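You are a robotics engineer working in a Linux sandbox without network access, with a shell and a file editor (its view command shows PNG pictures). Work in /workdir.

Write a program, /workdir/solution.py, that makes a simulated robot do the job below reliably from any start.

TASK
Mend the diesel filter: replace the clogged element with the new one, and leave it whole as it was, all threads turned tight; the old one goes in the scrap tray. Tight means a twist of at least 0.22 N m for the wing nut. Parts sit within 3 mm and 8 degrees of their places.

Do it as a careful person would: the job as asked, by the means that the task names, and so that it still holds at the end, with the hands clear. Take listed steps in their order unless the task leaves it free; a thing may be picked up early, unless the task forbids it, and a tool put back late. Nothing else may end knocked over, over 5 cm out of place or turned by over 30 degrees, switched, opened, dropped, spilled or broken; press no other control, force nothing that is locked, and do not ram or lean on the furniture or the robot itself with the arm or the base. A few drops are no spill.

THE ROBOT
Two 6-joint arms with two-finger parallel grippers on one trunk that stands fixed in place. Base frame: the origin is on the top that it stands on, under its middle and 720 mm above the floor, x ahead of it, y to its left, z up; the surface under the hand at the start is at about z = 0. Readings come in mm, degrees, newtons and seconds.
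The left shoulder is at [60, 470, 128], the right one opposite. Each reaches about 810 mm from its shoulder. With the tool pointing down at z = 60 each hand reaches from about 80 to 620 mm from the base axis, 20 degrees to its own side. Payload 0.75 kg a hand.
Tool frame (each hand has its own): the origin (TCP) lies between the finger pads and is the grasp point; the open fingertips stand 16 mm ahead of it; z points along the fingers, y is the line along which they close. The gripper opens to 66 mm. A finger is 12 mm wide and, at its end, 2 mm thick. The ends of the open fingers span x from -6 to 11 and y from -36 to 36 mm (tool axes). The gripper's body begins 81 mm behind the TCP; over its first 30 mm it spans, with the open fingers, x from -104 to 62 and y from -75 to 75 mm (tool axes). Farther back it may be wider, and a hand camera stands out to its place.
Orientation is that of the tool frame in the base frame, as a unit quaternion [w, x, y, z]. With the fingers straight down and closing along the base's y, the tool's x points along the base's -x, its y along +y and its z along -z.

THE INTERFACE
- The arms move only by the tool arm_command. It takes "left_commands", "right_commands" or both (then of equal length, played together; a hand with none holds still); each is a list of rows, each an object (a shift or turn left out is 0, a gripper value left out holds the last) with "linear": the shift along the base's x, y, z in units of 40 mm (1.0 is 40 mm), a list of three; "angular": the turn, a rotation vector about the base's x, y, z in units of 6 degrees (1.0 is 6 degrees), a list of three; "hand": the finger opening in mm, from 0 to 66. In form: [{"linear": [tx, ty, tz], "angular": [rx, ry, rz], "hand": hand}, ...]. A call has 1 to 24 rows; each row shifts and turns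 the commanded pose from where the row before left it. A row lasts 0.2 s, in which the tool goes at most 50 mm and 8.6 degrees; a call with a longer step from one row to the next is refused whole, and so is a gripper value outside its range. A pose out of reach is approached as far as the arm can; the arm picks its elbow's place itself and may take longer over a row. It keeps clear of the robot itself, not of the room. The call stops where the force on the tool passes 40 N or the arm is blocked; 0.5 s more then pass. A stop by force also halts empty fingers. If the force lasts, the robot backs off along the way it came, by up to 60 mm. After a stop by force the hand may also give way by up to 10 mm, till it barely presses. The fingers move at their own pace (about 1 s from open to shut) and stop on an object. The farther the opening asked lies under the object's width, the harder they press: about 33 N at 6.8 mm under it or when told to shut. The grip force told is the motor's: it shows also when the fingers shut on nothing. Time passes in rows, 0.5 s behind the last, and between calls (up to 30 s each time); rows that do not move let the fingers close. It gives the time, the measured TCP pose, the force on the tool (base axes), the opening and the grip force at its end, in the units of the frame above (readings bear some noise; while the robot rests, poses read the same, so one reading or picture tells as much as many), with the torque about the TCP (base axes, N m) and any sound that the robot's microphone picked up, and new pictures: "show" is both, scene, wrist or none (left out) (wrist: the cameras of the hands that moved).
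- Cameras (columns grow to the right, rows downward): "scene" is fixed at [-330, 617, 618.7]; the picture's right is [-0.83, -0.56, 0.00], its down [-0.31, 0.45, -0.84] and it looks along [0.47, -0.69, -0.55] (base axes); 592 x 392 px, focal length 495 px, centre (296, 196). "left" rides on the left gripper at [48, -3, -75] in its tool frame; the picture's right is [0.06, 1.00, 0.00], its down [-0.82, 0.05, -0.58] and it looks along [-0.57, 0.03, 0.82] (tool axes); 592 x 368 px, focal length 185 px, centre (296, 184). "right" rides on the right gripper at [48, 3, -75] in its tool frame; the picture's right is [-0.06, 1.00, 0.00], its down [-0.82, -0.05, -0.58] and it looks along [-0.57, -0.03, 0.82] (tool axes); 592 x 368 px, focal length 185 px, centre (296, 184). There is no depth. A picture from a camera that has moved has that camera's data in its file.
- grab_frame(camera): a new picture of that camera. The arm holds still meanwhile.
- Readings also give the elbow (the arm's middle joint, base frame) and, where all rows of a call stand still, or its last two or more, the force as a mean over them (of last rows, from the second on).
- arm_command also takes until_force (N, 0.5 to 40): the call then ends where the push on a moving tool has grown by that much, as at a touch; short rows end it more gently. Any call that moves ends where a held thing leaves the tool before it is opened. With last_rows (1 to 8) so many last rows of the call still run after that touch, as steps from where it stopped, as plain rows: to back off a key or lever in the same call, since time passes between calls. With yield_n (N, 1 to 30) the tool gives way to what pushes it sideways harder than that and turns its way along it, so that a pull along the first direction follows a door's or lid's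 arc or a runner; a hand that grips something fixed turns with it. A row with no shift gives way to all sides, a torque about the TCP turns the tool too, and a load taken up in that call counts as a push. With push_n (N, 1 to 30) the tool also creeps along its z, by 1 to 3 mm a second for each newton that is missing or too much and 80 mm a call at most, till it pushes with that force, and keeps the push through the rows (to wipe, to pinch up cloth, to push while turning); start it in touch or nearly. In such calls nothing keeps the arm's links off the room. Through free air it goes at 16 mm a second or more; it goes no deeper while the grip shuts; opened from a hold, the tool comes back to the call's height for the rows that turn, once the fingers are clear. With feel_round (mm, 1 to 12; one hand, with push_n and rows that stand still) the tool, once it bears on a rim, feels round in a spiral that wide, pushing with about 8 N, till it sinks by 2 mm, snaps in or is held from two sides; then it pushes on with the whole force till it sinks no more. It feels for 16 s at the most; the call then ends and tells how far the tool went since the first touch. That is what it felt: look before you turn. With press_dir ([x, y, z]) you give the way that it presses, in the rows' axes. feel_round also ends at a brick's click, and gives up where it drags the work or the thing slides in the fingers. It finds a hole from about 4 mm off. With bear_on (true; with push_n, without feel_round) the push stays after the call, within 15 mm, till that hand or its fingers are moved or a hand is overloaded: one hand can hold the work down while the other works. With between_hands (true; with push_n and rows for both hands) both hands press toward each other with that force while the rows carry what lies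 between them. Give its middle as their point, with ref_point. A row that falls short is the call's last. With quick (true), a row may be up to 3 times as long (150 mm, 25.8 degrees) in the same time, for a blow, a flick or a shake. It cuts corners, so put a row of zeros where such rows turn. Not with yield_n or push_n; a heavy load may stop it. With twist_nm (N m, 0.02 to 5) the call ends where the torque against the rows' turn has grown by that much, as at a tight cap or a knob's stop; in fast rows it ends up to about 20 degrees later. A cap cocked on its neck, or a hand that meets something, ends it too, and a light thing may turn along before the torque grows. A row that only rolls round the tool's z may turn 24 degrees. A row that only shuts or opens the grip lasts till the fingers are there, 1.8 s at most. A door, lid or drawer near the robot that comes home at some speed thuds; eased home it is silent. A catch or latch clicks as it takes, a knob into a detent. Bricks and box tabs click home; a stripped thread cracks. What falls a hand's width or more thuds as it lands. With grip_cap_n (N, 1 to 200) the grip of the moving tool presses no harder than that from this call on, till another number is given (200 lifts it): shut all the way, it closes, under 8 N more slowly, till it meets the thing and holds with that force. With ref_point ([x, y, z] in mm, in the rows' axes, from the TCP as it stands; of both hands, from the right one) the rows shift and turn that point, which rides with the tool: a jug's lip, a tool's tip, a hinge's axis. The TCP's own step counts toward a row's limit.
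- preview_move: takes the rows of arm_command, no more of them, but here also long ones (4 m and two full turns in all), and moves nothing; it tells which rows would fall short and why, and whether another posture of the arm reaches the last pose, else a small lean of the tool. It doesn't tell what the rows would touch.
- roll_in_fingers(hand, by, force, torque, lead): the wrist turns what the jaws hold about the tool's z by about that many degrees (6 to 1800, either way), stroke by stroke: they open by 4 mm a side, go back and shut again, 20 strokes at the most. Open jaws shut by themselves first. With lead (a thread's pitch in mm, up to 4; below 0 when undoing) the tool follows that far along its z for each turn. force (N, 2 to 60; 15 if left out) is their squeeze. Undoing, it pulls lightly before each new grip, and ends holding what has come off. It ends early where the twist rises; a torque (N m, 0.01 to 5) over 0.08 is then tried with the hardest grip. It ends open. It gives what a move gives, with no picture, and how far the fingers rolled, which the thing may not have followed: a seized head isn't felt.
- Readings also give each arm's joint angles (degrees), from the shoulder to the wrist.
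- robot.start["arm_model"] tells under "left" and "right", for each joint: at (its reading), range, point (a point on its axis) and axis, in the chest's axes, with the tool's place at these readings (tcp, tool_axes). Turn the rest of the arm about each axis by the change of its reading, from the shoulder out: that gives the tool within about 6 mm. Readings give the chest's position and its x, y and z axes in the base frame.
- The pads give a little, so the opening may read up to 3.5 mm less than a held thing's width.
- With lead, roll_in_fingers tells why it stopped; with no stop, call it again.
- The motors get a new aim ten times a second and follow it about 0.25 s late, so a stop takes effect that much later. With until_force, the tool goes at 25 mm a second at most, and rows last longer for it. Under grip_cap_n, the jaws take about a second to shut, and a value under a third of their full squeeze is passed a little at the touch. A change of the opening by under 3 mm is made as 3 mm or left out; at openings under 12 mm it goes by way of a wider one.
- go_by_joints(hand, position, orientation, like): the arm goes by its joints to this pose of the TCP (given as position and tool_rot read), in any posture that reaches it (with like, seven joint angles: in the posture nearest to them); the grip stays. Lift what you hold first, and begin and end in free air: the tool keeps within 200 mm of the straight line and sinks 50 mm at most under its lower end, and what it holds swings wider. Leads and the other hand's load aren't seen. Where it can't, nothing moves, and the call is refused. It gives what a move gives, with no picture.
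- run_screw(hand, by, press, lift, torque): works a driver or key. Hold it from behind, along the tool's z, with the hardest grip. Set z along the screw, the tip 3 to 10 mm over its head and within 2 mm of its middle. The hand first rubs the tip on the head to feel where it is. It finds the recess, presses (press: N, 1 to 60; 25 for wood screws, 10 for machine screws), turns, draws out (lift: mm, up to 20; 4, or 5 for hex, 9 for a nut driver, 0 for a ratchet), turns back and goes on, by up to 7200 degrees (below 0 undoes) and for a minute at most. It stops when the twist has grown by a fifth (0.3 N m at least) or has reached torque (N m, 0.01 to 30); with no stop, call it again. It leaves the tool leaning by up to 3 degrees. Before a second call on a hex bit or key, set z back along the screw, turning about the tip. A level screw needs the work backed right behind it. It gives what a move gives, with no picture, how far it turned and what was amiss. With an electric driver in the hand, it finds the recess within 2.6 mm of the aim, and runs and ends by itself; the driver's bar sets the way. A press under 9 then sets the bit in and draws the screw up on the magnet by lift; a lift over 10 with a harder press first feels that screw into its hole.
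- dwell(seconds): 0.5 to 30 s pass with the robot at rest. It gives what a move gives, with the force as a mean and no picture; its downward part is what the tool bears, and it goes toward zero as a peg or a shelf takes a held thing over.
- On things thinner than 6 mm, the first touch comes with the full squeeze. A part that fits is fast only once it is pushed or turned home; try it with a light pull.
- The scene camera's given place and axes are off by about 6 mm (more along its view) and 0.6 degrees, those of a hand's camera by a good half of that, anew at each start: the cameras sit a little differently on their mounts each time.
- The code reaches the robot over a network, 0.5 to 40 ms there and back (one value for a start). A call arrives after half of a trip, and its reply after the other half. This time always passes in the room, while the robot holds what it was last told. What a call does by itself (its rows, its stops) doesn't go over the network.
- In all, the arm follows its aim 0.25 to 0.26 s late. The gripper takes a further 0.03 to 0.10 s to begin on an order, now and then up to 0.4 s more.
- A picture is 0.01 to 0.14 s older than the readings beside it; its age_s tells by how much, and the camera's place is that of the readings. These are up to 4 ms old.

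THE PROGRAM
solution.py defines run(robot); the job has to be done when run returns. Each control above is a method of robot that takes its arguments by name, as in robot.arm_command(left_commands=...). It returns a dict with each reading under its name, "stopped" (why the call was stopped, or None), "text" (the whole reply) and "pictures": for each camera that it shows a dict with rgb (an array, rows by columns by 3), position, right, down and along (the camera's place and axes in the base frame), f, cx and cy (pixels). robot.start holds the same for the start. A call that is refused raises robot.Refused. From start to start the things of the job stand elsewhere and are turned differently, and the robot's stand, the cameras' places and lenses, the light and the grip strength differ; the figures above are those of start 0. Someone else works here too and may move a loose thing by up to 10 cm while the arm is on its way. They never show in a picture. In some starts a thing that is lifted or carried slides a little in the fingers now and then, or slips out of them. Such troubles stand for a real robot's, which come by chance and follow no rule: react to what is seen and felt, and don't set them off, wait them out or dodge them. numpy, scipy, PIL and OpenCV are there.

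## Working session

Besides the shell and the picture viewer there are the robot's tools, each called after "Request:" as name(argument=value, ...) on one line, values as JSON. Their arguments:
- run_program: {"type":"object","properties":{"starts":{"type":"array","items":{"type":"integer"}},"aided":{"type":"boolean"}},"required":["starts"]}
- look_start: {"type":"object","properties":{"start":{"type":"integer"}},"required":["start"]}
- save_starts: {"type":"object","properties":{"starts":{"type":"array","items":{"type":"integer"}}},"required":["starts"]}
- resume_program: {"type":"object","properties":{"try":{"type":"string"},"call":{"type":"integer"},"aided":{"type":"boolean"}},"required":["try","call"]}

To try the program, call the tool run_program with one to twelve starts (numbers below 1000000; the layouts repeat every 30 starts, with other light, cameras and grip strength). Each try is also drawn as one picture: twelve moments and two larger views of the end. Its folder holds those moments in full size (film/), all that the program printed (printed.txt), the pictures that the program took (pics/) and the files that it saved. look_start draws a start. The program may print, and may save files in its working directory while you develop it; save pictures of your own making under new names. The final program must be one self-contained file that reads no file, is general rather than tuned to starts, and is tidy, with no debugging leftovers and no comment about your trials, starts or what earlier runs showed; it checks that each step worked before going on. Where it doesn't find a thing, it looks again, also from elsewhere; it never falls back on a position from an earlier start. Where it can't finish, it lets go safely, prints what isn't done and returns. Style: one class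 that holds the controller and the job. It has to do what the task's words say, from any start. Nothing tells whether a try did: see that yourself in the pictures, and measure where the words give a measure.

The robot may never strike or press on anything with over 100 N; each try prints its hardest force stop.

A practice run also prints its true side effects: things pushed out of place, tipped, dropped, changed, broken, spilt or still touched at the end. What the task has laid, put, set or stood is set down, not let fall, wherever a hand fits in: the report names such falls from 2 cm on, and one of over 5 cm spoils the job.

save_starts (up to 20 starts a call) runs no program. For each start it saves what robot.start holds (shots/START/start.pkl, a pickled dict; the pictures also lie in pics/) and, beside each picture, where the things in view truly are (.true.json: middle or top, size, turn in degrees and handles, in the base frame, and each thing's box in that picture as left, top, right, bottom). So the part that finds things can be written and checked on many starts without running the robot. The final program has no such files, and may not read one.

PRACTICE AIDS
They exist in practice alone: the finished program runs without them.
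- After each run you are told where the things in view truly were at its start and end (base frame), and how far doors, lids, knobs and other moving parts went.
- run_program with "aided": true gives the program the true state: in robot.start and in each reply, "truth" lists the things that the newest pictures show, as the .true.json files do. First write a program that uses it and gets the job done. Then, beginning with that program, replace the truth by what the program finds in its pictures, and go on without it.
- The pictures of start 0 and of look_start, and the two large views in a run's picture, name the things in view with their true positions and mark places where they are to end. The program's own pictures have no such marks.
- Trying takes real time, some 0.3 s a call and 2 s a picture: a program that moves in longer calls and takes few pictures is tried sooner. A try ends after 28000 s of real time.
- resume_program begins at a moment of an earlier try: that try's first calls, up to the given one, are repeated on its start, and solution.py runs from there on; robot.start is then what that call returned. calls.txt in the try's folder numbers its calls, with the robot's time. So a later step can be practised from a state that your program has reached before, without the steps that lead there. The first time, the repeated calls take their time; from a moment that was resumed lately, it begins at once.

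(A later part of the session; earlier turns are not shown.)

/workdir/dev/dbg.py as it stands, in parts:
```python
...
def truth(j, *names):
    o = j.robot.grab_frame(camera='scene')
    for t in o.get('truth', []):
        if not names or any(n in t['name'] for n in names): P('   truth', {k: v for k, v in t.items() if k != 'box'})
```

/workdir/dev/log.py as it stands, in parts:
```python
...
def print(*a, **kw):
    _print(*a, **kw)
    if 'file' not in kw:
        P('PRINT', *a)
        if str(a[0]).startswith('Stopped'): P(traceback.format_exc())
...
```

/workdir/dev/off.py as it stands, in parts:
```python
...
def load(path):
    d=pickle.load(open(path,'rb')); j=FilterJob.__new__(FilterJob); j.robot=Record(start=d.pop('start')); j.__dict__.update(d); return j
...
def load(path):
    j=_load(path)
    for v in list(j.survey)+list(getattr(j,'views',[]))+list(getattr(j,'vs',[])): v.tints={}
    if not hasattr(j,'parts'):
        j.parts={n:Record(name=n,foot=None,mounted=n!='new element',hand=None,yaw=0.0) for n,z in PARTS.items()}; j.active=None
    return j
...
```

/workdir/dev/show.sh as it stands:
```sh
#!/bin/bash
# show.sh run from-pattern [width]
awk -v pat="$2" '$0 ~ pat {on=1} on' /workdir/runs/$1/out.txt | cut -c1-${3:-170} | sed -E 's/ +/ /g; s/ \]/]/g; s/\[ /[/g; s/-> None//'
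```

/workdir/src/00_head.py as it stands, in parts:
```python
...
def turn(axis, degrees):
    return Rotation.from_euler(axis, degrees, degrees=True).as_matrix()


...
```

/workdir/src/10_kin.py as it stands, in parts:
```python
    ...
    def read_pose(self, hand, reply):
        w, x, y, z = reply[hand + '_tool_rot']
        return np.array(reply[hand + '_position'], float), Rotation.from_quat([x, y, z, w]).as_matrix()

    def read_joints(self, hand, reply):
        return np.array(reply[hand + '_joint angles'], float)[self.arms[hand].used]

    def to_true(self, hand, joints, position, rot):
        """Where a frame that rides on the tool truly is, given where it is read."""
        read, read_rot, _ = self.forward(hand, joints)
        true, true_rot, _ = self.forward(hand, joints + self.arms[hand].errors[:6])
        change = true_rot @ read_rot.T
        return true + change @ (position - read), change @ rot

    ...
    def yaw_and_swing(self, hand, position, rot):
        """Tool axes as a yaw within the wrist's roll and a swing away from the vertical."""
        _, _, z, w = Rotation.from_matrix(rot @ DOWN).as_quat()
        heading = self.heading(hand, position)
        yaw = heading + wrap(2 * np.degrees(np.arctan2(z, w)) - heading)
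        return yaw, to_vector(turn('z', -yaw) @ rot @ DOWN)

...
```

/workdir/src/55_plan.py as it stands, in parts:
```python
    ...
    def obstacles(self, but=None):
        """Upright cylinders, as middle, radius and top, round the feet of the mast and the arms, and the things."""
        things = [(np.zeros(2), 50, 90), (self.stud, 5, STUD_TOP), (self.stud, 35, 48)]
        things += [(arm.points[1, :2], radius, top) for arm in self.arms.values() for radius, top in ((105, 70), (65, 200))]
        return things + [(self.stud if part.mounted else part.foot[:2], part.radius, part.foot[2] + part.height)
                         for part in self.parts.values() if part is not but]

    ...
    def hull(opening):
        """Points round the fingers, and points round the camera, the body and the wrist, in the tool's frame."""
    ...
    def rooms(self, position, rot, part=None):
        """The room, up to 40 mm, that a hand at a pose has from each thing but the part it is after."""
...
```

```bash
cd /workdir; dev/show.sh 041_start91 'DROP strip.wing' 160 | grep -v "fit_part\|^ pose 0\.\|> search\|handy" | cut -c1-140 | sed -n 1,64p; cat > /tmp/t.py <<'EOF'
exec(open('/workdir/dev/off.py').read())
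for st,a,b,h in ((91,215,240,'right'),(93,840,866,'left')):
  j=load('/workdir/runs/041_start%d/state.pkl'%st); j.tried=[]; t=j.views[0].truth['leaflet']
  for e in j.trace:
    if a<=e['n']<=b and h+'_tool_rot' in e and e['rows']>2:
        p,r=j.to_true(h,j.read_joints(h,e),*j.read_pose(h,e)); y,s=j.yaw_and_swing(h,p,r)
        pts=p+np.vstack(j.hull(58))@r.T
        uv=(pts[:,:2]-t['centre'][:2])@turn('z',t['yaw']+90)[:2,:2]
        gap=(pts[:,2]-1.73*(uv[:,0]+80))/2+1000*(np.abs(uv[:,1])>215); k=gap.argmin()
        print(st,e['n'],p.round(),'yaw %.0f'%y,s.round(),e[h+'_force'],e['stack'][-1][:12],'gap %.0f'%gap[k],np.vstack(j.hull(58))[k],'room %.0f'%j.rooms(p,r)[[0,len(j.obstacles())+4]].min())
EOF
python3 /tmp/t.py
```

```text
DROP strip(wing nut) [249.5, -222.3, 153.2]
PRINT Trying again: the wing nut has left the fingers.
> recover (wing nut) [call 180, 232 s]
 > look_round (right, [248.53 -214.17]) [call 181, 234 s]
 view 29 call 188 tcp [253.22 -221.38 190.18] | head [221, -49, 72] y-93 t0; new [86, 207, 39] y1 t0; cover [221, -49, 87] y-93 t0; nut [301
 view 30 call 193 tcp [253.62 -207.91 189.69] | head [221, -49, 72] y-93 t0; new [86, 207, 39] y1 t0; cover [221, -49, 87] y-93 t0; nut [301
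 view 31 call 198 tcp [241.45 -212.71 189.45] | head [221, -49, 72] y-93 t0; new [86, 207, 39] y1 t0; cover [221, -49, 87] y-93 t0; nut [301
 guesses 1.18 [304. -110.] L0 lies; 0.85 [317. -122.] L0 up; 0.72 [299. -98.] L0 up
 > look_round (right, [304.33 -110.37], 66) [call 198, 259 s]
 view 32 call 204 tcp [309.82 -116.63 106.17] | head [221, -49, 72] y-93 t0; new [86, 207, 39] y1 t0; cover [221, -49, 87] y-93 t0; nut [301
 view 33 call 210 tcp [309.08 -103.75 94.06] | head [221, -49, 72] y-93 t0; new [86, 207, 39] y1 t0; cover [221, -49, 87] y-93 t0; nut [301,
 view 34 call 216 tcp [296.09 -109. 92.57] | head [221, -49, 72] y-93 t0; new [86, 207, 39] y1 t0; cover [221, -49, 87] y-93 t0; washer [221
 pose 1.53 [304.3 -112.8] L0 axis [0.87 0.5 0.]
 > rescue (wing nut) [call 216, 305 s]
 plan_rescue (wing nut) -> (745.07, right, R, [295.24 -118.02 8.], [0.87 0.5 0.]) 
 > grasp (right, wing nut, R) [call 219, 315 s]
 poise (right, [309.96 -109.52 38.], R)  | n8 at [310.33 -110.11 37.06] F [0.4, 0.5, 6.6] w 57.7 g 0 miss [0.36 -0.59 -0.94]
 sink (right, 21.00) -> False | n2 at [310.06 -109.78 20.11] F [0.1, 2.0, 2.5] w 57.7 g 0
 sink (right, 10.00) -> True | n4 at [310.15 -109.48 19.22] F [-1.0, 0.1, 8.6] w 57.7 g 0
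 shut_on (right, wing nut)  | n1 at [309.55 -110.07 19.1] F [-2.5, -2.8, 0.7] w 41.8 g 29
 > empty_hand (right) [call 236, 338 s]
 parking_spot (right, wing nut, 44.00) -> (136.25, [248. -264. 0.], 92.61) | n0 at [309.47 -110.77 189.66] F [-0.6, -0.5, -2.7] w 41.8 g 29
 > set_down (right, [248. -264. 0.], 92.61) [call 236, 338 s]
 HELD wing nut thought 178.8 true 164.0 tilt 88
 view 35 call 240 tcp [248.16 -263.4 189.84] | head [221, -49, 72] y-93 t0; new [86, 207, 39] y1 t0; cover [221, -49, 87] y-93 t0; washer [2
 sink (right, 25.10) -> False | n2 at [249.8 -269.72 24.24] F [0.7, 0.5, 2.1] w 41.8 g 28
 sink (right, 5.10) -> True | n7 at [249.57 -269.97 19.32] F [-1.9, -1.9, 9.5] w 41.4 g 28
 let_go (right)  | n2 at [249.3 -269.34 18.7] F [-1.8, -2.8, -1.2] w 57.7 g 0
 view 36 call 256 tcp [248.62 -264.99 75.34] | head [221, -49, 72] y-93 t0; new [86, 207, 39] y1 t0; cover [221, -49, 87] y-93 t0; nut [244,
 pose 1.77 [249. -262.8] L0 axis [-0. -1. 0.]
PRINT Trying again: the wing nut does not stand where it should.
> recover (wing nut) [call 256, 362 s]
 > look_round (right, [249. -264.03]) [call 257, 363 s]
 view 37 call 263 tcp [252.75 -271.1 189.08] | head [221, -49, 72] y-93 t0; new [86, 207, 39] y1 t0; cover [221, -49, 87] y-93 t0; nut [244,
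 view 38 call 268 tcp [254.53 -258.02 189.3] | head [221, -49, 72] y-93 t0; new [86, 207, 39] y1 t0; cover [221, -49, 87] y-93 t0; washer [2
 view 39 call 273 tcp [241.33 -260.5 190.] | head [221, -49, 72] y-93 t0; new [86, 207, 39] y1 t0; cover [221, -49, 87] y-93 t0; nut [244, -
 guesses 1.70 [249. -264.] L0 lies; 0.91 [230. -266.] L0 up
 > look_round (right, [249. -264.03], 66) [call 273, 386 s]
 view 40 call 279 tcp [253.2 -270.86 70.24] | head [221, -49, 72] y-93 t0; new [86, 207, 39] y1 t0; cover [221, -49, 87] y-93 t0; nut [244, 
 view 41 call 285 tcp [254.7 -257.62 70.66] | head [221, -49, 72] y-93 t0; new [86, 207, 39] y1 t0; cover [221, -49, 87] y-93 t0; nut [244, 
 view 42 call 291 tcp [240.8 -259.26 70.84] | head [221, -49, 72] y-93 t0; new [86, 207, 39] y1 t0; cover [221, -49, 87] y-93 t0; nut [244, 
 pose 1.66 [249. -264.] L0 axis [-0. -1. 0.]
 > rescue (wing nut) [call 291, 437 s]
 plan_rescue (wing nut) -> (96.39, right, R, [249. -253.53 8.], [-0. -1. 0.]) 
 > grasp (right, wing nut, R) [call 294, 452 s]
 poise (right, [249. -277.95 38.], R)  | n6 at [249.22 -277.9 38.78] F [2.0, 0.0, 1.7] w 57.7 g 0 miss [0.22 0.04 0.78]
 sink (right, 20.68) -> False | n2 at [249. -276.08 20.76] F [1.1, 0.6, 1.9] w 57.7 g 0
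 sink (right, 9.68) -> True | n3 at [249.32 -276.48 19.77] F [-3.7, -8.2, 16.7] w 57.4 g 0
 shut_on (right, wing nut)  | n1 at [250.1 -275.99 20.57] F [-2.4, 0.9, -0.3] w 42.5 g 29
 > empty_hand (right) [call 308, 473 s]
 parking_spot (right, wing nut, -36.00) -> (190.50, [260. -192. 0.], -95.74) | n0 at [249.96 -277.43 189.25] F [0.5, 0.4, -4.2] w 42.5 g 29
 > set_down (right, [260. -192. 0.], -95.74) [call 308, 473 s]
 HELD wing nut thought 166.7 true 162.0 tilt 10
 view 43 call 313 tcp [260.48 -192.43 191.06] | head [221, -49, 72] y-93 t0; new [86, 207, 39] y1 t0; cover [221, -49, 87] y-93 t0; washer [
 sink (right, 31.75) -> False | n3 at [260.9 -203.1 31.7] F [1.8, -0.8, 2.4] w 42.5 g 28
PRINT Trying again: the wing nut has shifted in the fingers.
> recover (wing nut) [call 325, 501 s]
 > empty_hand (right) [call 325, 501 s]
 parking_spot (right, wing nut, -36.00) -> (190.50, [260. -192. 0.], -95.74) | n0 at [260.25 -202.17 24.07] F [0.3, 0.2, 3.4] w 3.0 g 29
 > set_down (right, [260. -192. 0.], -95.74) [call 325, 501 s]
 HELD wing nut thought 166.9 true 166.0 tilt 1
 view 44 call 330 tcp [259.94 -192.44 191.24] | head [221, -49, 72] y-93 t0; new [86, 207, 39] y1 t0; cover [221, -49, 87] y-93 t0; washer [
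 sink (right, 31.75) -> False | n2 at [259.53 -201.86 31.79] F [1.4, 0.6, 1.6] w 3.0 g 30
 sink (right, 11.75) -> True | n9 at [259.73 -201.71 24.16] F [-1.8, -2.9, 8.0] w 3.0 g 29
91 217 [ 297. -110.  189.] yaw 166 [ 0.  0. -0.] [-0.3, -0.6, -3.2] rescue(wing  gap 100 [ 70. -25. -62.] room 40
91 219 [ 308. -109.  189.] yaw 210 [ 0. -0.  0.] [-2.3, -3.9, -0.3] rescue(wing  gap 91 [ 70.  25. -62.] room 40
91 220 [ 310. -110.   46.] yaw 210 [-0.  0. -0.] [0.0, 0.7, 2.7] grasp(right, gap 18 [ 8. 32. 16.] room 8
91 221 [ 309. -108.   40.] yaw 210 [-0.  0. -0.] [0.1, 0.3, 2.9] grasp(right, gap 16 [ 8. 32. 16.] room 7
91 223 [ 309. -109.   38.] yaw 210 [-0.  0. -0.] [-0.7, 0.8, 3.6] grasp(right, gap 15 [ 8. 32. 16.] room 6
91 225 [ 310. -110.   38.] yaw 210 [-0.  0.  0.] [-2.7, 0.9, 3.9] grasp(right, gap 14 [ 8. 32. 16.] room 3
91 227 [ 310. -110.   37.] yaw 210 [-0.  0. -0.] [0.4, 0.5, 6.6] grasp(right, gap 13 [ 8. 32. 16.] room 3
91 228 [ 311. -109.   27.] yaw 210 [-0.  0.  0.] [-0.6, 2.0, 4.0] grasp(right, gap 8 [ 8. 32. 16.] room -1
91 229 [ 310. -110.   20.] yaw 210 [-0.  0. -0.] [0.1, 2.0, 2.5] grasp(right, gap 5 [ 8. 32. 16.] room -5
91 236 [ 309. -111.  190.] yaw 210 [ 0. -0. -0.] [-0.6, -0.5, -2.7] rescue(wing  gap 90 [ 8. 32. 16.] room 40
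91 238 [ 248. -263.  190.] yaw 93 [-0. -0. -0.] [3.4, 3.6, 0.5] set_down(rig gap 118 [  8. -32.  16.] room 40
93 842 [268. 344. 189.] yaw -31 [ 0. -0.  0.] [-0.2, 0.0, -3.5] look_round(l gap 51 [-150.    0. -110.] room 40
93 844 [262. 355. 190.] yaw 79 [ 0. -0.  0.] [3.7, -3.1, 1.5] look_round(l gap 1061 [ -8. -32.  16.] room 40
93 845 [263. 354. 143.] yaw 79 [0. 0. 0.] [0.9, 0.1, 2.5] look_round(l gap 1037 [ -8. -32.  16.] room 40
93 848 [262. 354. 189.] yaw 79 [ 0. -0.  0.] [1.3, -1.0, -4.0] rescue(cover gap 1060 [ -8. -32.  16.] room 40
93 850 [255. 333. 189.] yaw -87 [ 0. -0. -0.] [-3.3, 2.0, -2.2] rescue(cover gap 120 [-62.  38. -81.] room 40
93 851 [255. 331. 190.] yaw -108 [-0. 36. -0.] [-1.3, 3.7, -1.1] rescue(cover gap 98 [-23.  62. -59.] room 40
93 852 [256. 329.  89.] yaw -108 [ 0. 36.  0.] [0.8, -1.4, 2.3] grasp(left,  gap 46 [-23.  62. -59.] room 40
93 853 [255. 330.  81.] yaw -108 [ 0. 36.  0.] [0.3, -0.1, 1.5] grasp(left,  gap 43 [-23.  62. -59.] room 40
93 854 [256. 329.  66.] yaw -108 [ 0. 36.  0.] [0.5, -1.5, 2.7] grasp(left,  gap 35 [-23.  62. -59.] room 40
93 855 [256. 329.  50.] yaw -108 [ 0. 36. -0.] [0.7, -0.7, 2.3] grasp(left,  gap 27 [-23.  62. -59.] room 40
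93 856 [256. 329.  37.] yaw -108 [ 0. 36.  0.] [-2.2, 0.2, 6.3] grasp(left,  gap 21 [-23.  62. -59.] room 34
93 860 [254. 329. 208.] yaw -108 [-1. 36. -0.] [0.8, -0.9, -3.9] rescue(cover gap 106 [-23.  62. -59.] room 40
93 861 [255. 329. 234.] yaw -108 [-1. 36.  0.] [0.1, 0.2, -4.5] rescue(cover gap 119 [-23.  62. -59.] room 40
93 864 [260. 349. 236.] yaw -91 [ -0. -43.  -0.] [0.6, -1.0, 1.2] set_down(lef gap 1070 [ 20.  75. -81.] room 40
```

```bash
cd /workdir; f() { grep -v "fit_part\|^ pose 0\.\|> search\|handy\|look_round\|spot_slide" | sed -E 's/\| head.*(spring \[[^;]*);.*/| \1/' | cut -c1-130; }; grep -n "spring is not on" runs/041_start90/out.txt; dev/show.sh 041_start90 'mount \\(spring' 400 | f | sed -n 1,48p
```

```text
409:PRINT Trying again: the spring is not on its seat.
> mount (spring) [call 642, 916 s]
 > fetch (left, spring) [call 642, 916 s]
 plan_grip (left, spring) -> (R, 77.50) | n0 at [158.63 60.53 190.71] F [-0.3, -1.2, -3.1] w 61.7 g 0
 view 74 call 647 tcp [41.43 141.99 74.18] | spring [38, 142, 10] y26 t0
 pose 1.98 [43.6 142.1] L0 axis [0. 0. 1.]
 > grasp (left, spring, R) [call 647, 923 s]
 poise (left, [42.27 141.43 41.], R)  | n2 at [42.25 141.65 41.33] F [0.1, -1.5, 2.6] w 33.6 g 0 miss [-0.02 0.22 0.33]
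 sink (left, 21.00) -> False | n3 at [42.53 141.17 20.18] F [-0.2, -1.3, 2.8] w 33.6 g 0
 shut_on (left, spring)  | n1 at [42.64 141.58 19.26] F [0.9, 1.5, 3.0] w 15.4 g 28
 > find_tip (left, R) [call 654, 935 s]
 HELD spring thought 170.3 true 170.0 tilt 0
 view 75 call 659 tcp [158.72 60.92 189.6] | spring [154, 59, 180] y-77 t0
 fit_held (view, spring) -> ([-0.59 -0.05 19.36], [0.01 0. -1.], 0.48) 
 fit_stud ([158.38 60.76]) -> ([158.74 61.05], 1.00) 
 poise (left, [158.64 61.67 167.36], R)  | n6 at [158.35 61.37 167.62] F [0.4, -0.3, 3.4] w 15.4 g 29 miss [-0.28 -0.31 0.25]
 sink (left, 156.36, 1.00) -> False | n9 at [158.37 61.62 156.51] F [0.1, -1.3, 3.0] w 15.4 g 29
 > slide_home (left, R) [call 674, 954 s]
 sink (left, 129.36, 12) -> False | n3 at [158.94 61.83 129.35] F [0.2, -0.8, 2.9] w 15.4 g 29
 sink (left, 111.36, 1.00) -> True | n11 at [159.05 60.99 119.46] F [0.5, -2.8, 9.9] w 15.4 g 29
 let_go (left)  | n2 at [158.86 61.19 119.44] F [0.3, -0.4, 0.1] w 34.3 g 0
 > inspect (left, spring) [call 690, 968 s]
 view 76 call 695 tcp [159.33 61.13 189.39] | spring [154, 59, 110] y-77 t0
 fit_stud ([158.74 61.05]) -> ([158.96 61.03], 1.00) 
 inspect -> False 
PRINT Trying again: the spring is not on its seat.
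> recover (spring) [call 695, 973 s]
 > inspect (left, spring) [call 696, 974 s]
 view 77 call 700 tcp [158.33 61.12 189.11] | spring [154, 59, 110] y-77 t0
 fit_stud ([158.96 61.03]) -> ([158.49 61.25], 1.00) 
 inspect -> False 
 view 78 call 705 tcp [150.94 60.9 190.59] | spring [154, 59, 110] y-77 t0
 view 79 call 710 tcp [160.79 53.12 189.35] | spring [154, 59, 110] y-77 t0
 view 80 call 715 tcp [165.97 65.26 189.1] | spring [154, 59, 110] y-77 t0
 pose 1.44 [114.6 57.] L0 axis [0. 0. 1.]
 pose 1.01 [202.2 64.7] L0 axis [0. 0. 1.]
 pose 1.18 [327.7 104.5] L9 axis [-0.21 0.98 0.]
 pose 1.01 [327.7 136.9] L9 axis [0. 1. 0.]
 guesses 1.53 [160. 59.] L100 up; 1.47 [83. 185.] L0 up; 1.40 [151. 124.] L9 lies; 1.34 [164. -3.] L9 lies; 1.29 [189. 151.] L9 li
 view 81 call 721 tcp [151.59 60.11 165.02] | spring [154, 59, 110] y-77 t0
 view 82 call 727 tcp [161.83 51.35 164.87] | spring [154, 59, 110] y-77 t0
 view 83 call 733 tcp [165.81 64.39 165.81] | spring [154, 59, 110] y-77 t0
 pose 1.19 [158.5 59.1] L100 axis [0. 0. 1.]
 view 84 call 740 tcp [76.7 185.12 70.02] | head [153, 61, 72] y-85 t0; new [153, 61, 70] y-71 t0; cover [328, 324, 47] y-112 t0; 
 view 85 call 746 tcp [84.55 178.32 93.92] | spring [154, 59, 110] y-77 t0
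 view 86 call 752 tcp [91.7 187.66 70.32] | head [153, 61, 72] y-85 t0; new [153, 61, 70] y-71 t0; cover [328, 324, 47] y-112 t0; 
 view 87 call 759 tcp [143.5 124.92 129.74] | spring [154, 59, 110] y-77 t0
 view 88 call 765 tcp [153.36 117.14 93.66] | spring [154, 59, 110] y-77 t0
 view 89 call 771 tcp [158.54 129.31 106.1] | spring [154, 59, 110] y-77 t0
```

```bash
cd /workdir; f() { grep -v "fit_part\|^ pose 0\.\|> search\|handy\|look_round\|spot_slide" | sed -E 's/\| head.*(spring \[[^;]*);.*/| \1/' | cut -c1-130; }; grep -n "PRINT\|^> " runs/041_start91/out.txt | cut -c1-90 | sed -n 14,32p; dev/show.sh 041_start91 'strip \\(spring' 400 | f | sed -n 1,34p
```

```text
239:> recover (washer) [call 407, 641 s]
266:> strip (washer) [call 442, 699 s]
267:> strip (cover) [call 442, 699 s]
281:PRINT Trying again: the cover has left the fingers.
282:> recover (cover) [call 467, 736 s]
288:> strip (cover) [call 472, 740 s]
310:> strip (spring) [call 507, 779 s]
330:> scrap (old element) [call 544, 819 s]
358:> mount (new element) [call 593, 874 s]
384:> mount (spring) [call 662, 951 s]
389:PRINT Trying again: the spring does not stand where it should.
390:> recover (spring) [call 669, 963 s]
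443:> mount (spring) [call 725, 1080 s]
463:PRINT Trying again: the spring does not go over the stud.
464:> recover (spring) [call 761, 1131 s]
477:> mount (spring) [call 779, 1150 s]
502:> mount (cover) [call 836, 1208 s]
532:> mount (washer) [call 899, 1274 s]
544:PRINT Trying again: the washer has left the fingers.
> strip (spring) [call 507, 779 s]
 parking_spot (right, spring, 0.00) -> (136.22, [92. -120. 0.], 84.76) | n0 at [259.71 -337.1 148.91] F [-0.2, -0.8, -2.8] w 65.9 
 plan_parking (spring) -> (right, [92. -120. 0.], 84.76) 
 > take_off (right, spring) [call 507, 779 s]
 view 64 call 512 tcp [221.19 -47.77 188.56] | spring [220, -50, 110] y-93 t0
 fit_stud ([221.65 -47.3]) -> ([223.28 -46.33], 1.00) 
 > grasp (right, spring, R) [call 512, 786 s]
 poise (right, [223.28 -46.33 141.], R)  | n6 at [222.89 -45.96 140.96] F [0.6, 1.0, 2.4] w 34.0 g 0 miss [-0.38 0.37 -0.04]
 sink (right, 121.00) -> False | n2 at [222.08 -46.39 120.94] F [0.3, 1.7, 2.5] w 34.0 g 0
 shut_on (right, spring)  | n1 at [222.17 -46.38 120.15] F [-0.2, 1.6, 4.8] w 16.3 g 28
 > set_down (right, [92. -120. 0.], 84.76) [call 522, 799 s]
 HELD spring thought 169.7 true 170.0 tilt 0
 view 65 call 527 tcp [91.64 -120.44 189.8] | spring [90, -123, 180] y-78 t0
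 fit_held (view, spring) -> ([0.44 -0.27 19.78], [-0.02 0. -1.], 0.60) 
 sink (right, 25.78) -> False | n2 at [92.44 -119.83 25.73] F [-1.0, 2.7, 3.6] w 16.3 g 29
 sink (right, 5.78) -> True | n8 at [92.51 -119.3 19.32] F [0.1, -1.7, 12.9] w 16.3 g 29
 let_go (right)  | n2 at [92.6 -117.21 19.43] F [-0.1, 0.2, 1.9] w 34.0 g 0
 view 66 call 544 tcp [92.58 -119.05 73.48] | spring [90, -121, 10] y-77 t0
 pose 1.93 [93.4 -117.9] L0 axis [0. 0. 1.]
> scrap (old element) [call 544, 819 s]
 > take_off (right, old element) [call 544, 819 s]
 view 67 call 549 tcp [224.46 -47.25 189.69] | head [221, -49, 72] y-93 t0; new [86, 207, 39] y1 t0; cover [254, -340, 47] y-134 t
 fit_stud ([223.28 -46.33]) -> ([222.71 -46.31], 1.00) 
 > grasp (right, old element, R) [call 549, 826 s]
 poise (right, [222.71 -46.31 122.], R)  | n10 at [222.79 -47.36 120.74] F [0.5, 1.4, 2.9] w 62.2 g 0 miss [0.08 -1.05 -1.26]
 sink (right, 91.00) -> False | n2 at [223.08 -47.72 90.98] F [0.7, 1.5, 3.0] w 62.2 g 0
 shut_on (right, old element)  | n1 at [222.89 -47.6 89.3] F [-0.6, 1.0, 5.0] w 43.3 g 28
 > find_tray (right) [call 566, 850 s]
 HELD old element thought 168.1 true 167.0 tilt 0
 view 68 call 568 tcp [99.88 -263.19 217.4] | head [221, -49, 72] y-93 t0; new [86, 207, 39] y1 t0; cover [254, -340, 47] y-134 t0
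 spot_tray ([-120. -482.5], (440, 440)) -> ({'middle': array([102.5, -262.5]), 'yaw': 69}, 0.55) 
 find_tray -> False 
 > set_down (right, [100. -262.5 4.], 139.07) [call 568, 851 s]
 HELD old element thought 168.3 true 168.0 tilt 0
```

```bash
cd /workdir; wc -l src/*.py dev/*.py; ls runs | tail -10; cat dev/mk.sh dev/show.sh dev/ed.py
```

```text
    98 src/00_head.py
     8 src/05_init.py
    95 src/10_kin.py
   174 src/20_motion.py
   149 src/30_calib.py
   185 src/40_fit.py
   183 src/50_find.py
   187 src/55_plan.py
   590 src/60_job.py
    44 dev/ba1.py
    40 dev/ba2.py
    28 dev/ba3.py
    42 dev/base.py
    17 dev/dbg.py
    40 dev/e1.py
    49 dev/e2.py
    44 dev/e3.py
    15 dev/e4.py
    19 dev/e5.py
    11 dev/e6.py
    10 dev/e7.py
    24 dev/e8.py
    24 dev/e9.py
    23 dev/e_quant.py
     6 dev/ed.py
    40 dev/exp_carry.py
    43 dev/exp_drop.py
    27 dev/exp_slip.py
    12 dev/kin.py
    21 dev/kinc.py
    91 dev/log.py
    16 dev/mont.py
    60 dev/off.py
    18 dev/trk.py
    27 dev/vis.py
    39 dev/x.py
  2499 total
039_start64
039_start65
040_start46
040_start61
040_start64
040_start72
041_start102
041_start90
041_start91
041_start93
#!/bin/bash
# usage: mk.sh experiment.py
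cd /workdir; cat src/[0-9]*.py > solution.py; echo >> solution.py; cat "$@" >> solution.py; python3 -m py_compile solution.py
#!/bin/bash
# show.sh run from-pattern [width]
awk -v pat="$2" '$0 ~ pat {on=1} on' /workdir/runs/$1/out.txt | cut -c1-${3:-170} | sed -E 's/ +/ /g; s/ \]/]/g; s/\[ /[/g; s/-> None//'
def sub(p, a, b, n=1):
    s=open(p).read(); assert s.count(a)>=1, (p,a); open(p,'w').write(s.replace(a,b) if n==0 else s.replace(a,b,n))
def between(p, a, b, new):
    s=open(p).read(); i=s.index(a); k=s.index(b,i) if b else len(s); open(p,'w').write(s[:i]+new+s[k:])
H,I,K,M,C,F,N,P,J=['/workdir/src/'+n for n in '00_head.py 05_init.py 10_kin.py 20_motion.py 30_calib.py 40_fit.py 50_find.py 55_plan.py 60_job.py'.split()]
L='/workdir/dev/log.py'
```

```bash
cd /workdir; cat src/00_head.py src/05_init.py src/10_kin.py src/20_motion.py
```

```text
"""Mend the diesel filter: strip it, scrap the clogged element, fit the new one and close it again.

Lengths are in mm and angles in degrees. Poses are true ones in the base frame: the readings are
corrected by joint offsets and camera mounts that are measured from pictures of the table top.
"""
from itertools import product
from types import SimpleNamespace as Record

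import cv2
import numpy as np
from scipy.spatial.transform import Rotation

DOWN = np.diag([-1.0, 1.0, -1.0])
UP = np.array([0.0, 0.0, 1.0])
SIDE = {'left': 1.0, 'right': -1.0}

STUD_TOP = 143.0
PITCH = 1.25
TIGHT = 0.22                # N m that the task asks of the wing nut
TIGHTEN_TO = 0.32           # N m that the nut is given, so that it surely has that much
TRAVEL = 190.0              # height at which an empty hand clears the whole filter
WRIST_REACH = 574.0
LEANS = (-36, -18, 0, 22, 44)  # the first and the last are the most that a hand can lean just over the table
RIGHTS_ITSELF = 25.0        # a part that is let go with less tilt than this comes to stand
MAST_LEAN = 0.22            # the robot's mast goes back by so much for each mm of height

# Each part, with heights counted from its foot:
#   seat, gate     height of the foot on the filter, and where the part's hole meets the stud's tip
#   girth          height of its axis when it lies
#   hold, grip     height of the point that the pads take, and of the TCP in an upright grip
#   width          what the shut jaws read on it
#   stands, lies   the least likeness at which pictures are taken to show it so
FIGURES = 'seat gate height radius girth hold grip width opening tint stands lies'.split()
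PARTS = {
    'wing nut': (137, 143, 21, 23, 8, 17, 22.5, 43.0, 58, 'brass', 0.5, 0.36),
    'washer': (134, 143, 3, 12, 12, 1.5, 16, 22.2, 40, 'copper', 0.5, 0.58),
    'cover': (40, 62, 94, 29, 29, 62, 70, 56.6, 66, 'green', 0.6, 0.48),
    'spring': (100, 143, 19, 8, 8, 11, 21, 15.8, 34, None, 0.35, 0.33),
    'old element': (40, 143, 60, 23, 22, 44, 51, 42.5, 62, None, 0.42, 0.44),
    'new element': (40, 143, 60, 23, 22, 44, 51, 42.0, 62, None, 0.42, 0.44),
}
WING = np.array([(8.5, 2), (19.5, 7.5), (22.3, 14), (21.5, 20.5), (14, 21), (8.5, 10.5)])    # outward and upward
FAINT = 0.1                 # an edge with less contrast than this does not count
TINTS = {'light': (1 / 3, 1 / 3, 1 / 3), 'green': (-2.1, 3.5, -1.4), 'copper': (3.5, -3.5, 0), 'wood': (1.05, 2.45, -3.5)}
SPIRAL = [0.9 * np.sqrt(k) * np.array([np.cos(2.4 * k), np.sin(2.4 * k)]) for k in range(22)]


def turn(axis, degrees):
    return Rotation.from_euler(axis, degrees, degrees=True).as_matrix()


def pointing_down(yaw, lean=0.0):
    """Tool axes for a yaw, with the wrist leant toward the camera's side about the closing line."""
    return turn('z', yaw) @ turn('y', -lean) @ DOWN


def upright_lean(axis):
    """The lean at which an axis, given in the tool's frame, points up."""
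    return np.degrees(np.arctan2(-axis[0], -axis[2]))


def excess_lean(lean):
    """How far a lean is beyond those that a hand can have just over the table."""
    return max(0.0, LEANS[0] - lean, lean - LEANS[-1])


def from_vector(degrees):
    return Rotation.from_rotvec(np.radians(degrees)).as_matrix()


def to_vector(matrix):
    return np.degrees(Rotation.from_matrix(matrix).as_rotvec())


def nearest_rotation(matrix):
    u, _, v = np.linalg.svd(np.asarray(matrix, float))
    return u @ v


def wrap(degrees, period=360.0):
    return (degrees + period / 2) % period - period / 2


def skew(v):
    out = np.zeros(v.shape[:-1] + (3, 3))
    out[..., 2, 1], out[..., 0, 2], out[..., 1, 0] = v[..., 0], v[..., 1], v[..., 2]
    return out - np.swapaxes(out, -1, -2)


class Trouble(Exception):
    """A step could not be done."""


class Mishap(Trouble):
    """A step went wrong in a way that another try may mend."""


class FilterJob:
    def __init__(self, robot):
        self.robot, self.now = robot, robot.start
        self.arms = {hand: self.arm_model(hand) for hand in SIDE}
        self.parts = {name: Record(name=name, foot=None, axis=UP, yaw=0.0, mounted=name != 'new element', fell=False,
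                                   **dict(zip(FIGURES, figures))) for name, figures in PARTS.items()}
        self.survey, self.matches, self.white, self.tried = [], [], {}, []
        self.stud = self.tray = self.ground = self.active = None

    # ------------------------------------------------------------------ kinematics

    def arm_model(self, hand):
        """Joint axes of an arm, with its still unknown joint offsets and camera mount error."""
        model = self.robot.start['arm_model'][hand]
        chest = np.array(self.robot.start['chest position'], float)
        used = [j for j, axis in enumerate(model['axis']) if np.any(axis)]
        axes = np.array(model['axis'], float)[used]
        return Record(used=used, axes=axes / np.linalg.norm(axes, axis=1, keepdims=True),
                      points=np.array(model['point'], float)[used] + chest,
                      at=np.array(model['at'], float)[used], limits=np.array(model['range'], float)[used],
                      tcp=np.array(model['tcp'], float) + chest,
                      rot=nearest_rotation(np.array(model['tool_axes']).T),
                      errors=np.zeros(12), aim=None, goal=None, planned=None, load=None)

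    def forward(self, hand, joints):
        """Tool position, tool axes and Jacobian (mm and degrees per degree) at these joint angles."""
        arm = self.arms[hand]
        rot, shift, points, axes = np.eye(3), np.zeros(3), [], []
        steps = from_vector(arm.axes * (joints - arm.at)[:, None])
        for axis, point, step in zip(arm.axes, arm.points, steps):
            points.append(rot @ point + shift)
            axes.append(rot @ axis)
            shift = shift + rot @ (point - step @ point)
            rot = rot @ step
        tcp, axes = rot @ arm.tcp + shift, np.array(axes)
        return tcp, rot @ arm.rot, np.vstack([np.radians(np.cross(axes, tcp - np.array(points))).T, axes.T])

    def inverse(self, hand, position, rot, joints):
        """Joint angles near the given ones that reach a pose, or None."""
        joints = np.array(joints, float)
        for _ in range(60):
            tcp, axes, jacobian = self.forward(hand, joints)
            miss = np.r_[position - tcp, to_vector(rot @ axes.T)]
            if np.abs(miss).max() < 1e-3:
                return joints
            step = np.linalg.solve(jacobian.T @ jacobian + 1e-4 * np.eye(6), jacobian.T @ miss)
            joints += step / max(1.0, np.abs(step).max() / 12)
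            joints[2] = max(joints[2], self.arms[hand].limits[2, 0])
        return None

    def read_pose(self, hand, reply):
        w, x, y, z = reply[hand + '_tool_rot']
        return np.array(reply[hand + '_position'], float), Rotation.from_quat([x, y, z, w]).as_matrix()

    def read_joints(self, hand, reply):
        return np.array(reply[hand + '_joint angles'], float)[self.arms[hand].used]

    def to_true(self, hand, joints, position, rot):
        """Where a frame that rides on the tool truly is, given where it is read."""
        read, read_rot, _ = self.forward(hand, joints)
        true, true_rot, _ = self.forward(hand, joints + self.arms[hand].errors[:6])
        change = true_rot @ read_rot.T
        return true + change @ (position - read), change @ rot

    def pose(self, hand):
        """True pose of the tool at the last reading."""
        return self.to_true(hand, self.read_joints(hand, self.now), *self.read_pose(hand, self.now))

    def heading(self, hand, position):
        """Direction from the shoulder to a place; at this yaw the wrist is in the middle of its roll."""
        x, y = position[:2] - self.arms[hand].points[1, :2]
        return np.degrees(np.arctan2(y, x))

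    def yaw_and_swing(self, hand, position, rot):
        """Tool axes as a yaw within the wrist's roll and a swing away from the vertical."""
        _, _, z, w = Rotation.from_matrix(rot @ DOWN).as_quat()
        heading = self.heading(hand, position)
        yaw = heading + wrap(2 * np.degrees(np.arctan2(z, w)) - heading)
        return yaw, to_vector(turn('z', -yaw) @ rot @ DOWN)

    def yaw(self, hand):
        return self.yaw_and_swing(hand, *self.pose(hand))[0]

    def stretch(self, hand, position, rot):
        """Distance from the shoulder to the wrist with the tool at a pose."""
        return np.linalg.norm(position - 200 * rot[:, 2] - self.arms[hand].points[1])

    def lean_for(self, hand, position):
        """The least lean toward the shoulder with which the tool reaches a place at ease."""
        heading = self.heading(hand, position)
        for lean in range(0, 30, 2):
            if self.stretch(hand, position, pointing_down(heading, lean)) <= WRIST_REACH:
                return float(lean)
        return 30.0


    def strain(self, hand, position, rot):
        """How far a pose takes the arm past its easy reach, a joint toward its end, or the wrist toward straight."""
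        excess, (low, high) = self.stretch(hand, position, rot) - WRIST_REACH, self.arms[hand].limits.T
        if excess > 0:
            return excess
        heading, yaw = self.heading(hand, position), self.yaw_and_swing(hand, position, rot)[0]
        joints = self.inverse(hand, position, rot, [-SIDE[hand] * heading, 0, 85, 0, 95, SIDE[hand] * (yaw - heading)])
        return 90.0 if joints is None else max(0.0, 25 - joints[4], *(low + 8 - joints), *(joints - high + 8))
    # ------------------------------------------------------------------ motion

    def fine_joints(self, hand):
        """Joint angles as read, sharpened by the finer reading of the tool's pose."""
        joints = self.read_joints(hand, self.now)
        position, rot = self.read_pose(hand, self.now)
        tcp, axes, jacobian = self.forward(hand, joints)
        miss = np.r_[position - tcp, to_vector(rot @ axes.T)]
        return joints + np.linalg.solve(jacobian.T @ jacobian + np.eye(6), jacobian.T @ miss)

    def softness(self, hand, joints):
        """How far each joint sags under its aim, and the half width of its friction band."""
        lever = -self.forward(hand, joints)[2][2]
        return (np.array([0, 0.15 * lever[1] - 0.22, 0.45, 0, 0.12 * lever[4], 0]),
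                np.array([0.14, 0.091 * lever[1], 0.39, 0.17, 0.22, 0.17]))

    def guess_aim(self, hand):
        joints = self.fine_joints(hand)
        self.arms[hand].aim = self.forward(hand, joints - self.softness(hand, joints)[0])[:2]

    def take_aim(self, hand):
        """Send the arm by its joints to the aim that it is thought to have, which makes that aim exact."""
        position, rot = self.arms[hand].aim
        quaternion = np.round(Rotation.from_matrix(rot).as_quat(), 3)
        for shift in ([0, 0, 0], [0, SIDE[hand] * 20, 5]):
            target = np.round(position + shift, 1)
            try:
                reply = self.robot.go_by_joints(hand=hand, position=list(target), orientation=list(np.roll(quaternion, 1)),
                                                like=self.now[hand + '_joint angles'])
            except self.robot.Refused:
                continue
            self.arms[hand].aim = target, Rotation.from_quat(quaternion).as_matrix()
            return self.heed(hand, reply)

    def command(self, hand, aims, opening=None):
        """Lead the arm's aim through the given poses, in steps rounded as the robot rounds them."""
        arm = self.arms[hand]
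        for first in range(0, len(aims), 24):
            (position, rot), rows = arm.aim, []
            for after, after_rot in aims[first:first + 24]:
                shift, swing = np.round(after - position, 1), np.round(to_vector(after_rot @ rot.T), 2)
                rows.append({'linear': list(shift / 40), 'angular': list(swing / 6)})
                position, rot = position + shift, from_vector(swing) @ rot
            if opening is not None and first == 0:
                rows[0]['hand'] = float(opening)
            try:
                reply = self.robot.arm_command(**{hand + '_commands': rows})
            except self.robot.Refused as refusal:
                self.guess_aim(hand)
                raise Mishap('a move was refused: %s' % refusal)
            arm.aim = position, rot
            self.heed(hand, reply)

    def heed(self, hand, reply):
        """Take in the readings after a move; a stop, a shortfall or a change in the grip is a mishap."""
        arm, fault, self.now = self.arms[hand], reply['stopped'], reply
        if fault:
            for each in SIDE:
                self.arms[each].aim = self.read_pose(each, reply)
        elif any('out of reach' in reading for reading in reply):
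            fault = 'out of reach'
            self.guess_aim(hand)
        if arm.load is not None and abs(self.width(hand) - arm.load.held_width) > 3:
            self.now, part = self.robot.dwell(seconds=1), arm.load
            part.held_width = self.width(hand)
            if part.held_width > 1.5:
                raise Mishap('the %s has shifted in the fingers' % part.name)
            part.foot, part.fell, arm.load = np.r_[self.pose(hand)[0][:2], 0], True, None
            raise Mishap('the %s has left the fingers' % part.name)
        if fault:
            raise Mishap('the %s arm did not get there: %s' % (hand, fault))

    def wait(self, hand, opening=None):
        self.command(hand, [self.arms[hand].aim], opening)

    def width(self, hand):
        return self.now[hand + '_gripper_width']

    def set_fingers(self, hand, opening):
        """Open the fingers, or shut them with 0, and wait until they stand."""
        self.wait(hand, opening=opening)
        for _ in range(4):
            if (abs(self.width(hand) - opening) < 3) if opening else (self.now[hand + '_gripper_force'] > 15):
                return
            self.wait(hand)

    def follow(self, hand, poses, onward=False, opening=None):
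        """Take the tool through true poses, leading each joint by its sag and its friction.

        Onward, it goes on from where the last path should have ended, without minding the readings.
        """
        arm = self.arms[hand]
        if onward:
            joints, lead = arm.planned
        else:
            joints = self.fine_joints(hand)
            sag, band = self.softness(hand, joints)
            aimed = self.inverse(hand, *arm.aim, joints)
            lead = np.zeros(6) if aimed is None else np.clip(aimed + sag - joints, -1.3 * band, 1.3 * band)
        aims = []
        for position, rot in poses:
            true = self.inverse(hand, position, rot, joints + arm.errors[:6])
            if true is None:
                raise Mishap('the %s hand cannot reach %s' % (hand, np.round(position)))
            step = true - arm.errors[:6] - joints
            joints = joints + step
            sag, band = self.softness(hand, joints)
            lead = lead + np.clip(np.abs(step) / 0.06, 0, 1) * (np.sign(step) * band - lead)
            aims.append(self.forward(hand, joints - sag + lead)[:2])
        arm.goal, arm.planned = poses[-1], (joints, lead)
        self.command(hand, aims, opening)

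    def line(self, hand, start, end, step=25.0):
        """Poses along the straight way between two poses, within the wrist's roll."""
        (yaw, swing), (end_yaw, end_swing) = self.yaw_and_swing(hand, *start), self.yaw_and_swing(hand, *end)
        angle = abs(end_yaw - yaw) + np.linalg.norm(end_swing - swing)
        count = int(np.ceil(max(np.linalg.norm(end[0] - start[0]) / step, angle / 7, 1e-6)))
        return [(start[0] + share * (end[0] - start[0]),
                 turn('z', yaw + share * (end_yaw - yaw)) @ from_vector(swing + share * (end_swing - swing)) @ DOWN)
                for share in np.arange(1, count + 1) / count]

    def move(self, hand, position, rot, step=25.0):
        self.follow(hand, self.line(hand, self.pose(hand), (np.asarray(position, float), rot), step))

    def glide(self, hand, shift, step=3.0):
        """Shift the tool onward from its last goal."""
        position, rot = self.arms[hand].goal
        self.follow(hand, self.line(hand, (position, rot), (position + shift, rot), step), onward=True)

    def poise(self, hand, position, rot, drop=8.0, within=0.4):
        """Come down onto a pose from just above it, and again with a bias until it is met closely."""
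        bias = np.zeros(3)
        for attempt in range(5):
            self.move(hand, position + bias + drop * UP, rot, step=4.0 if attempt else 15.0)
            self.move(hand, position + bias, rot, step=drop / 3)
            miss = self.pose(hand)[0] - position
            if np.linalg.norm(miss[:2]) < within * (1 + attempt / 4) and abs(miss[2]) < 2.5:
                break
            bias -= 0.7 * miss

    def sink(self, hand, z, stride=1.0):
        """Lower the tool onward to height z, or until it rests on something; tells whether it rests."""
        shortfalls = [0.0]
        while self.pose(hand)[0][2] > z + 0.4:
            height = self.pose(hand)[0][2]
            depth = min(stride, max(height - z, 0.7))
            self.glide(hand, -depth * UP, step=max(1.0, stride / 5))
            shortfalls.append(depth - height + self.pose(hand)[0][2])
            shortfall, push = np.cumsum(shortfalls[:-9:-1]).max() - 0.08 * stride, self.now[hand + '_force'][2]
            if shortfall > 6 or shortfall > 3.5 and push > 4.5 or shortfall > 1 and push > 7:
                return True
        return False

    def rise(self, hand, z, step=10.0):
        """Straight up, over the last goal, to height z; gently at first."""
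        position, rot = self.pose(hand)[0], self.arms[hand].goal[1]
        heights = np.r_[position[2] + np.array([1.5, 4, 8]), np.arange(position[2] + 8 + step, z, step)]
        if z > position[2] + 1:
            self.follow(hand, [(np.r_[position[:2], height], rot) for height in np.r_[heights[heights < z], z]])

    def roll(self, hand, angle, climb=0.0):
        """Turn only the wrist's last joint; above 0 it is counterclockwise seen from above."""
        position, rot = self.arms[hand].aim
        count = int(np.ceil(abs(angle) / 15))
        self.command(hand, [(position + share * climb * UP, rot @ turn('z', -share * angle))
                            for share in np.arange(1, count + 1) / count])
        self.arms[hand].goal = self.pose(hand)

    def look(self, hand):
        """A fresh view from a hand's camera, once the arm has come to rest."""
        self.wait(hand)
        picture = self.robot.grab_frame(camera=hand)
        return self.make_view(hand, {**self.now, **picture})
```

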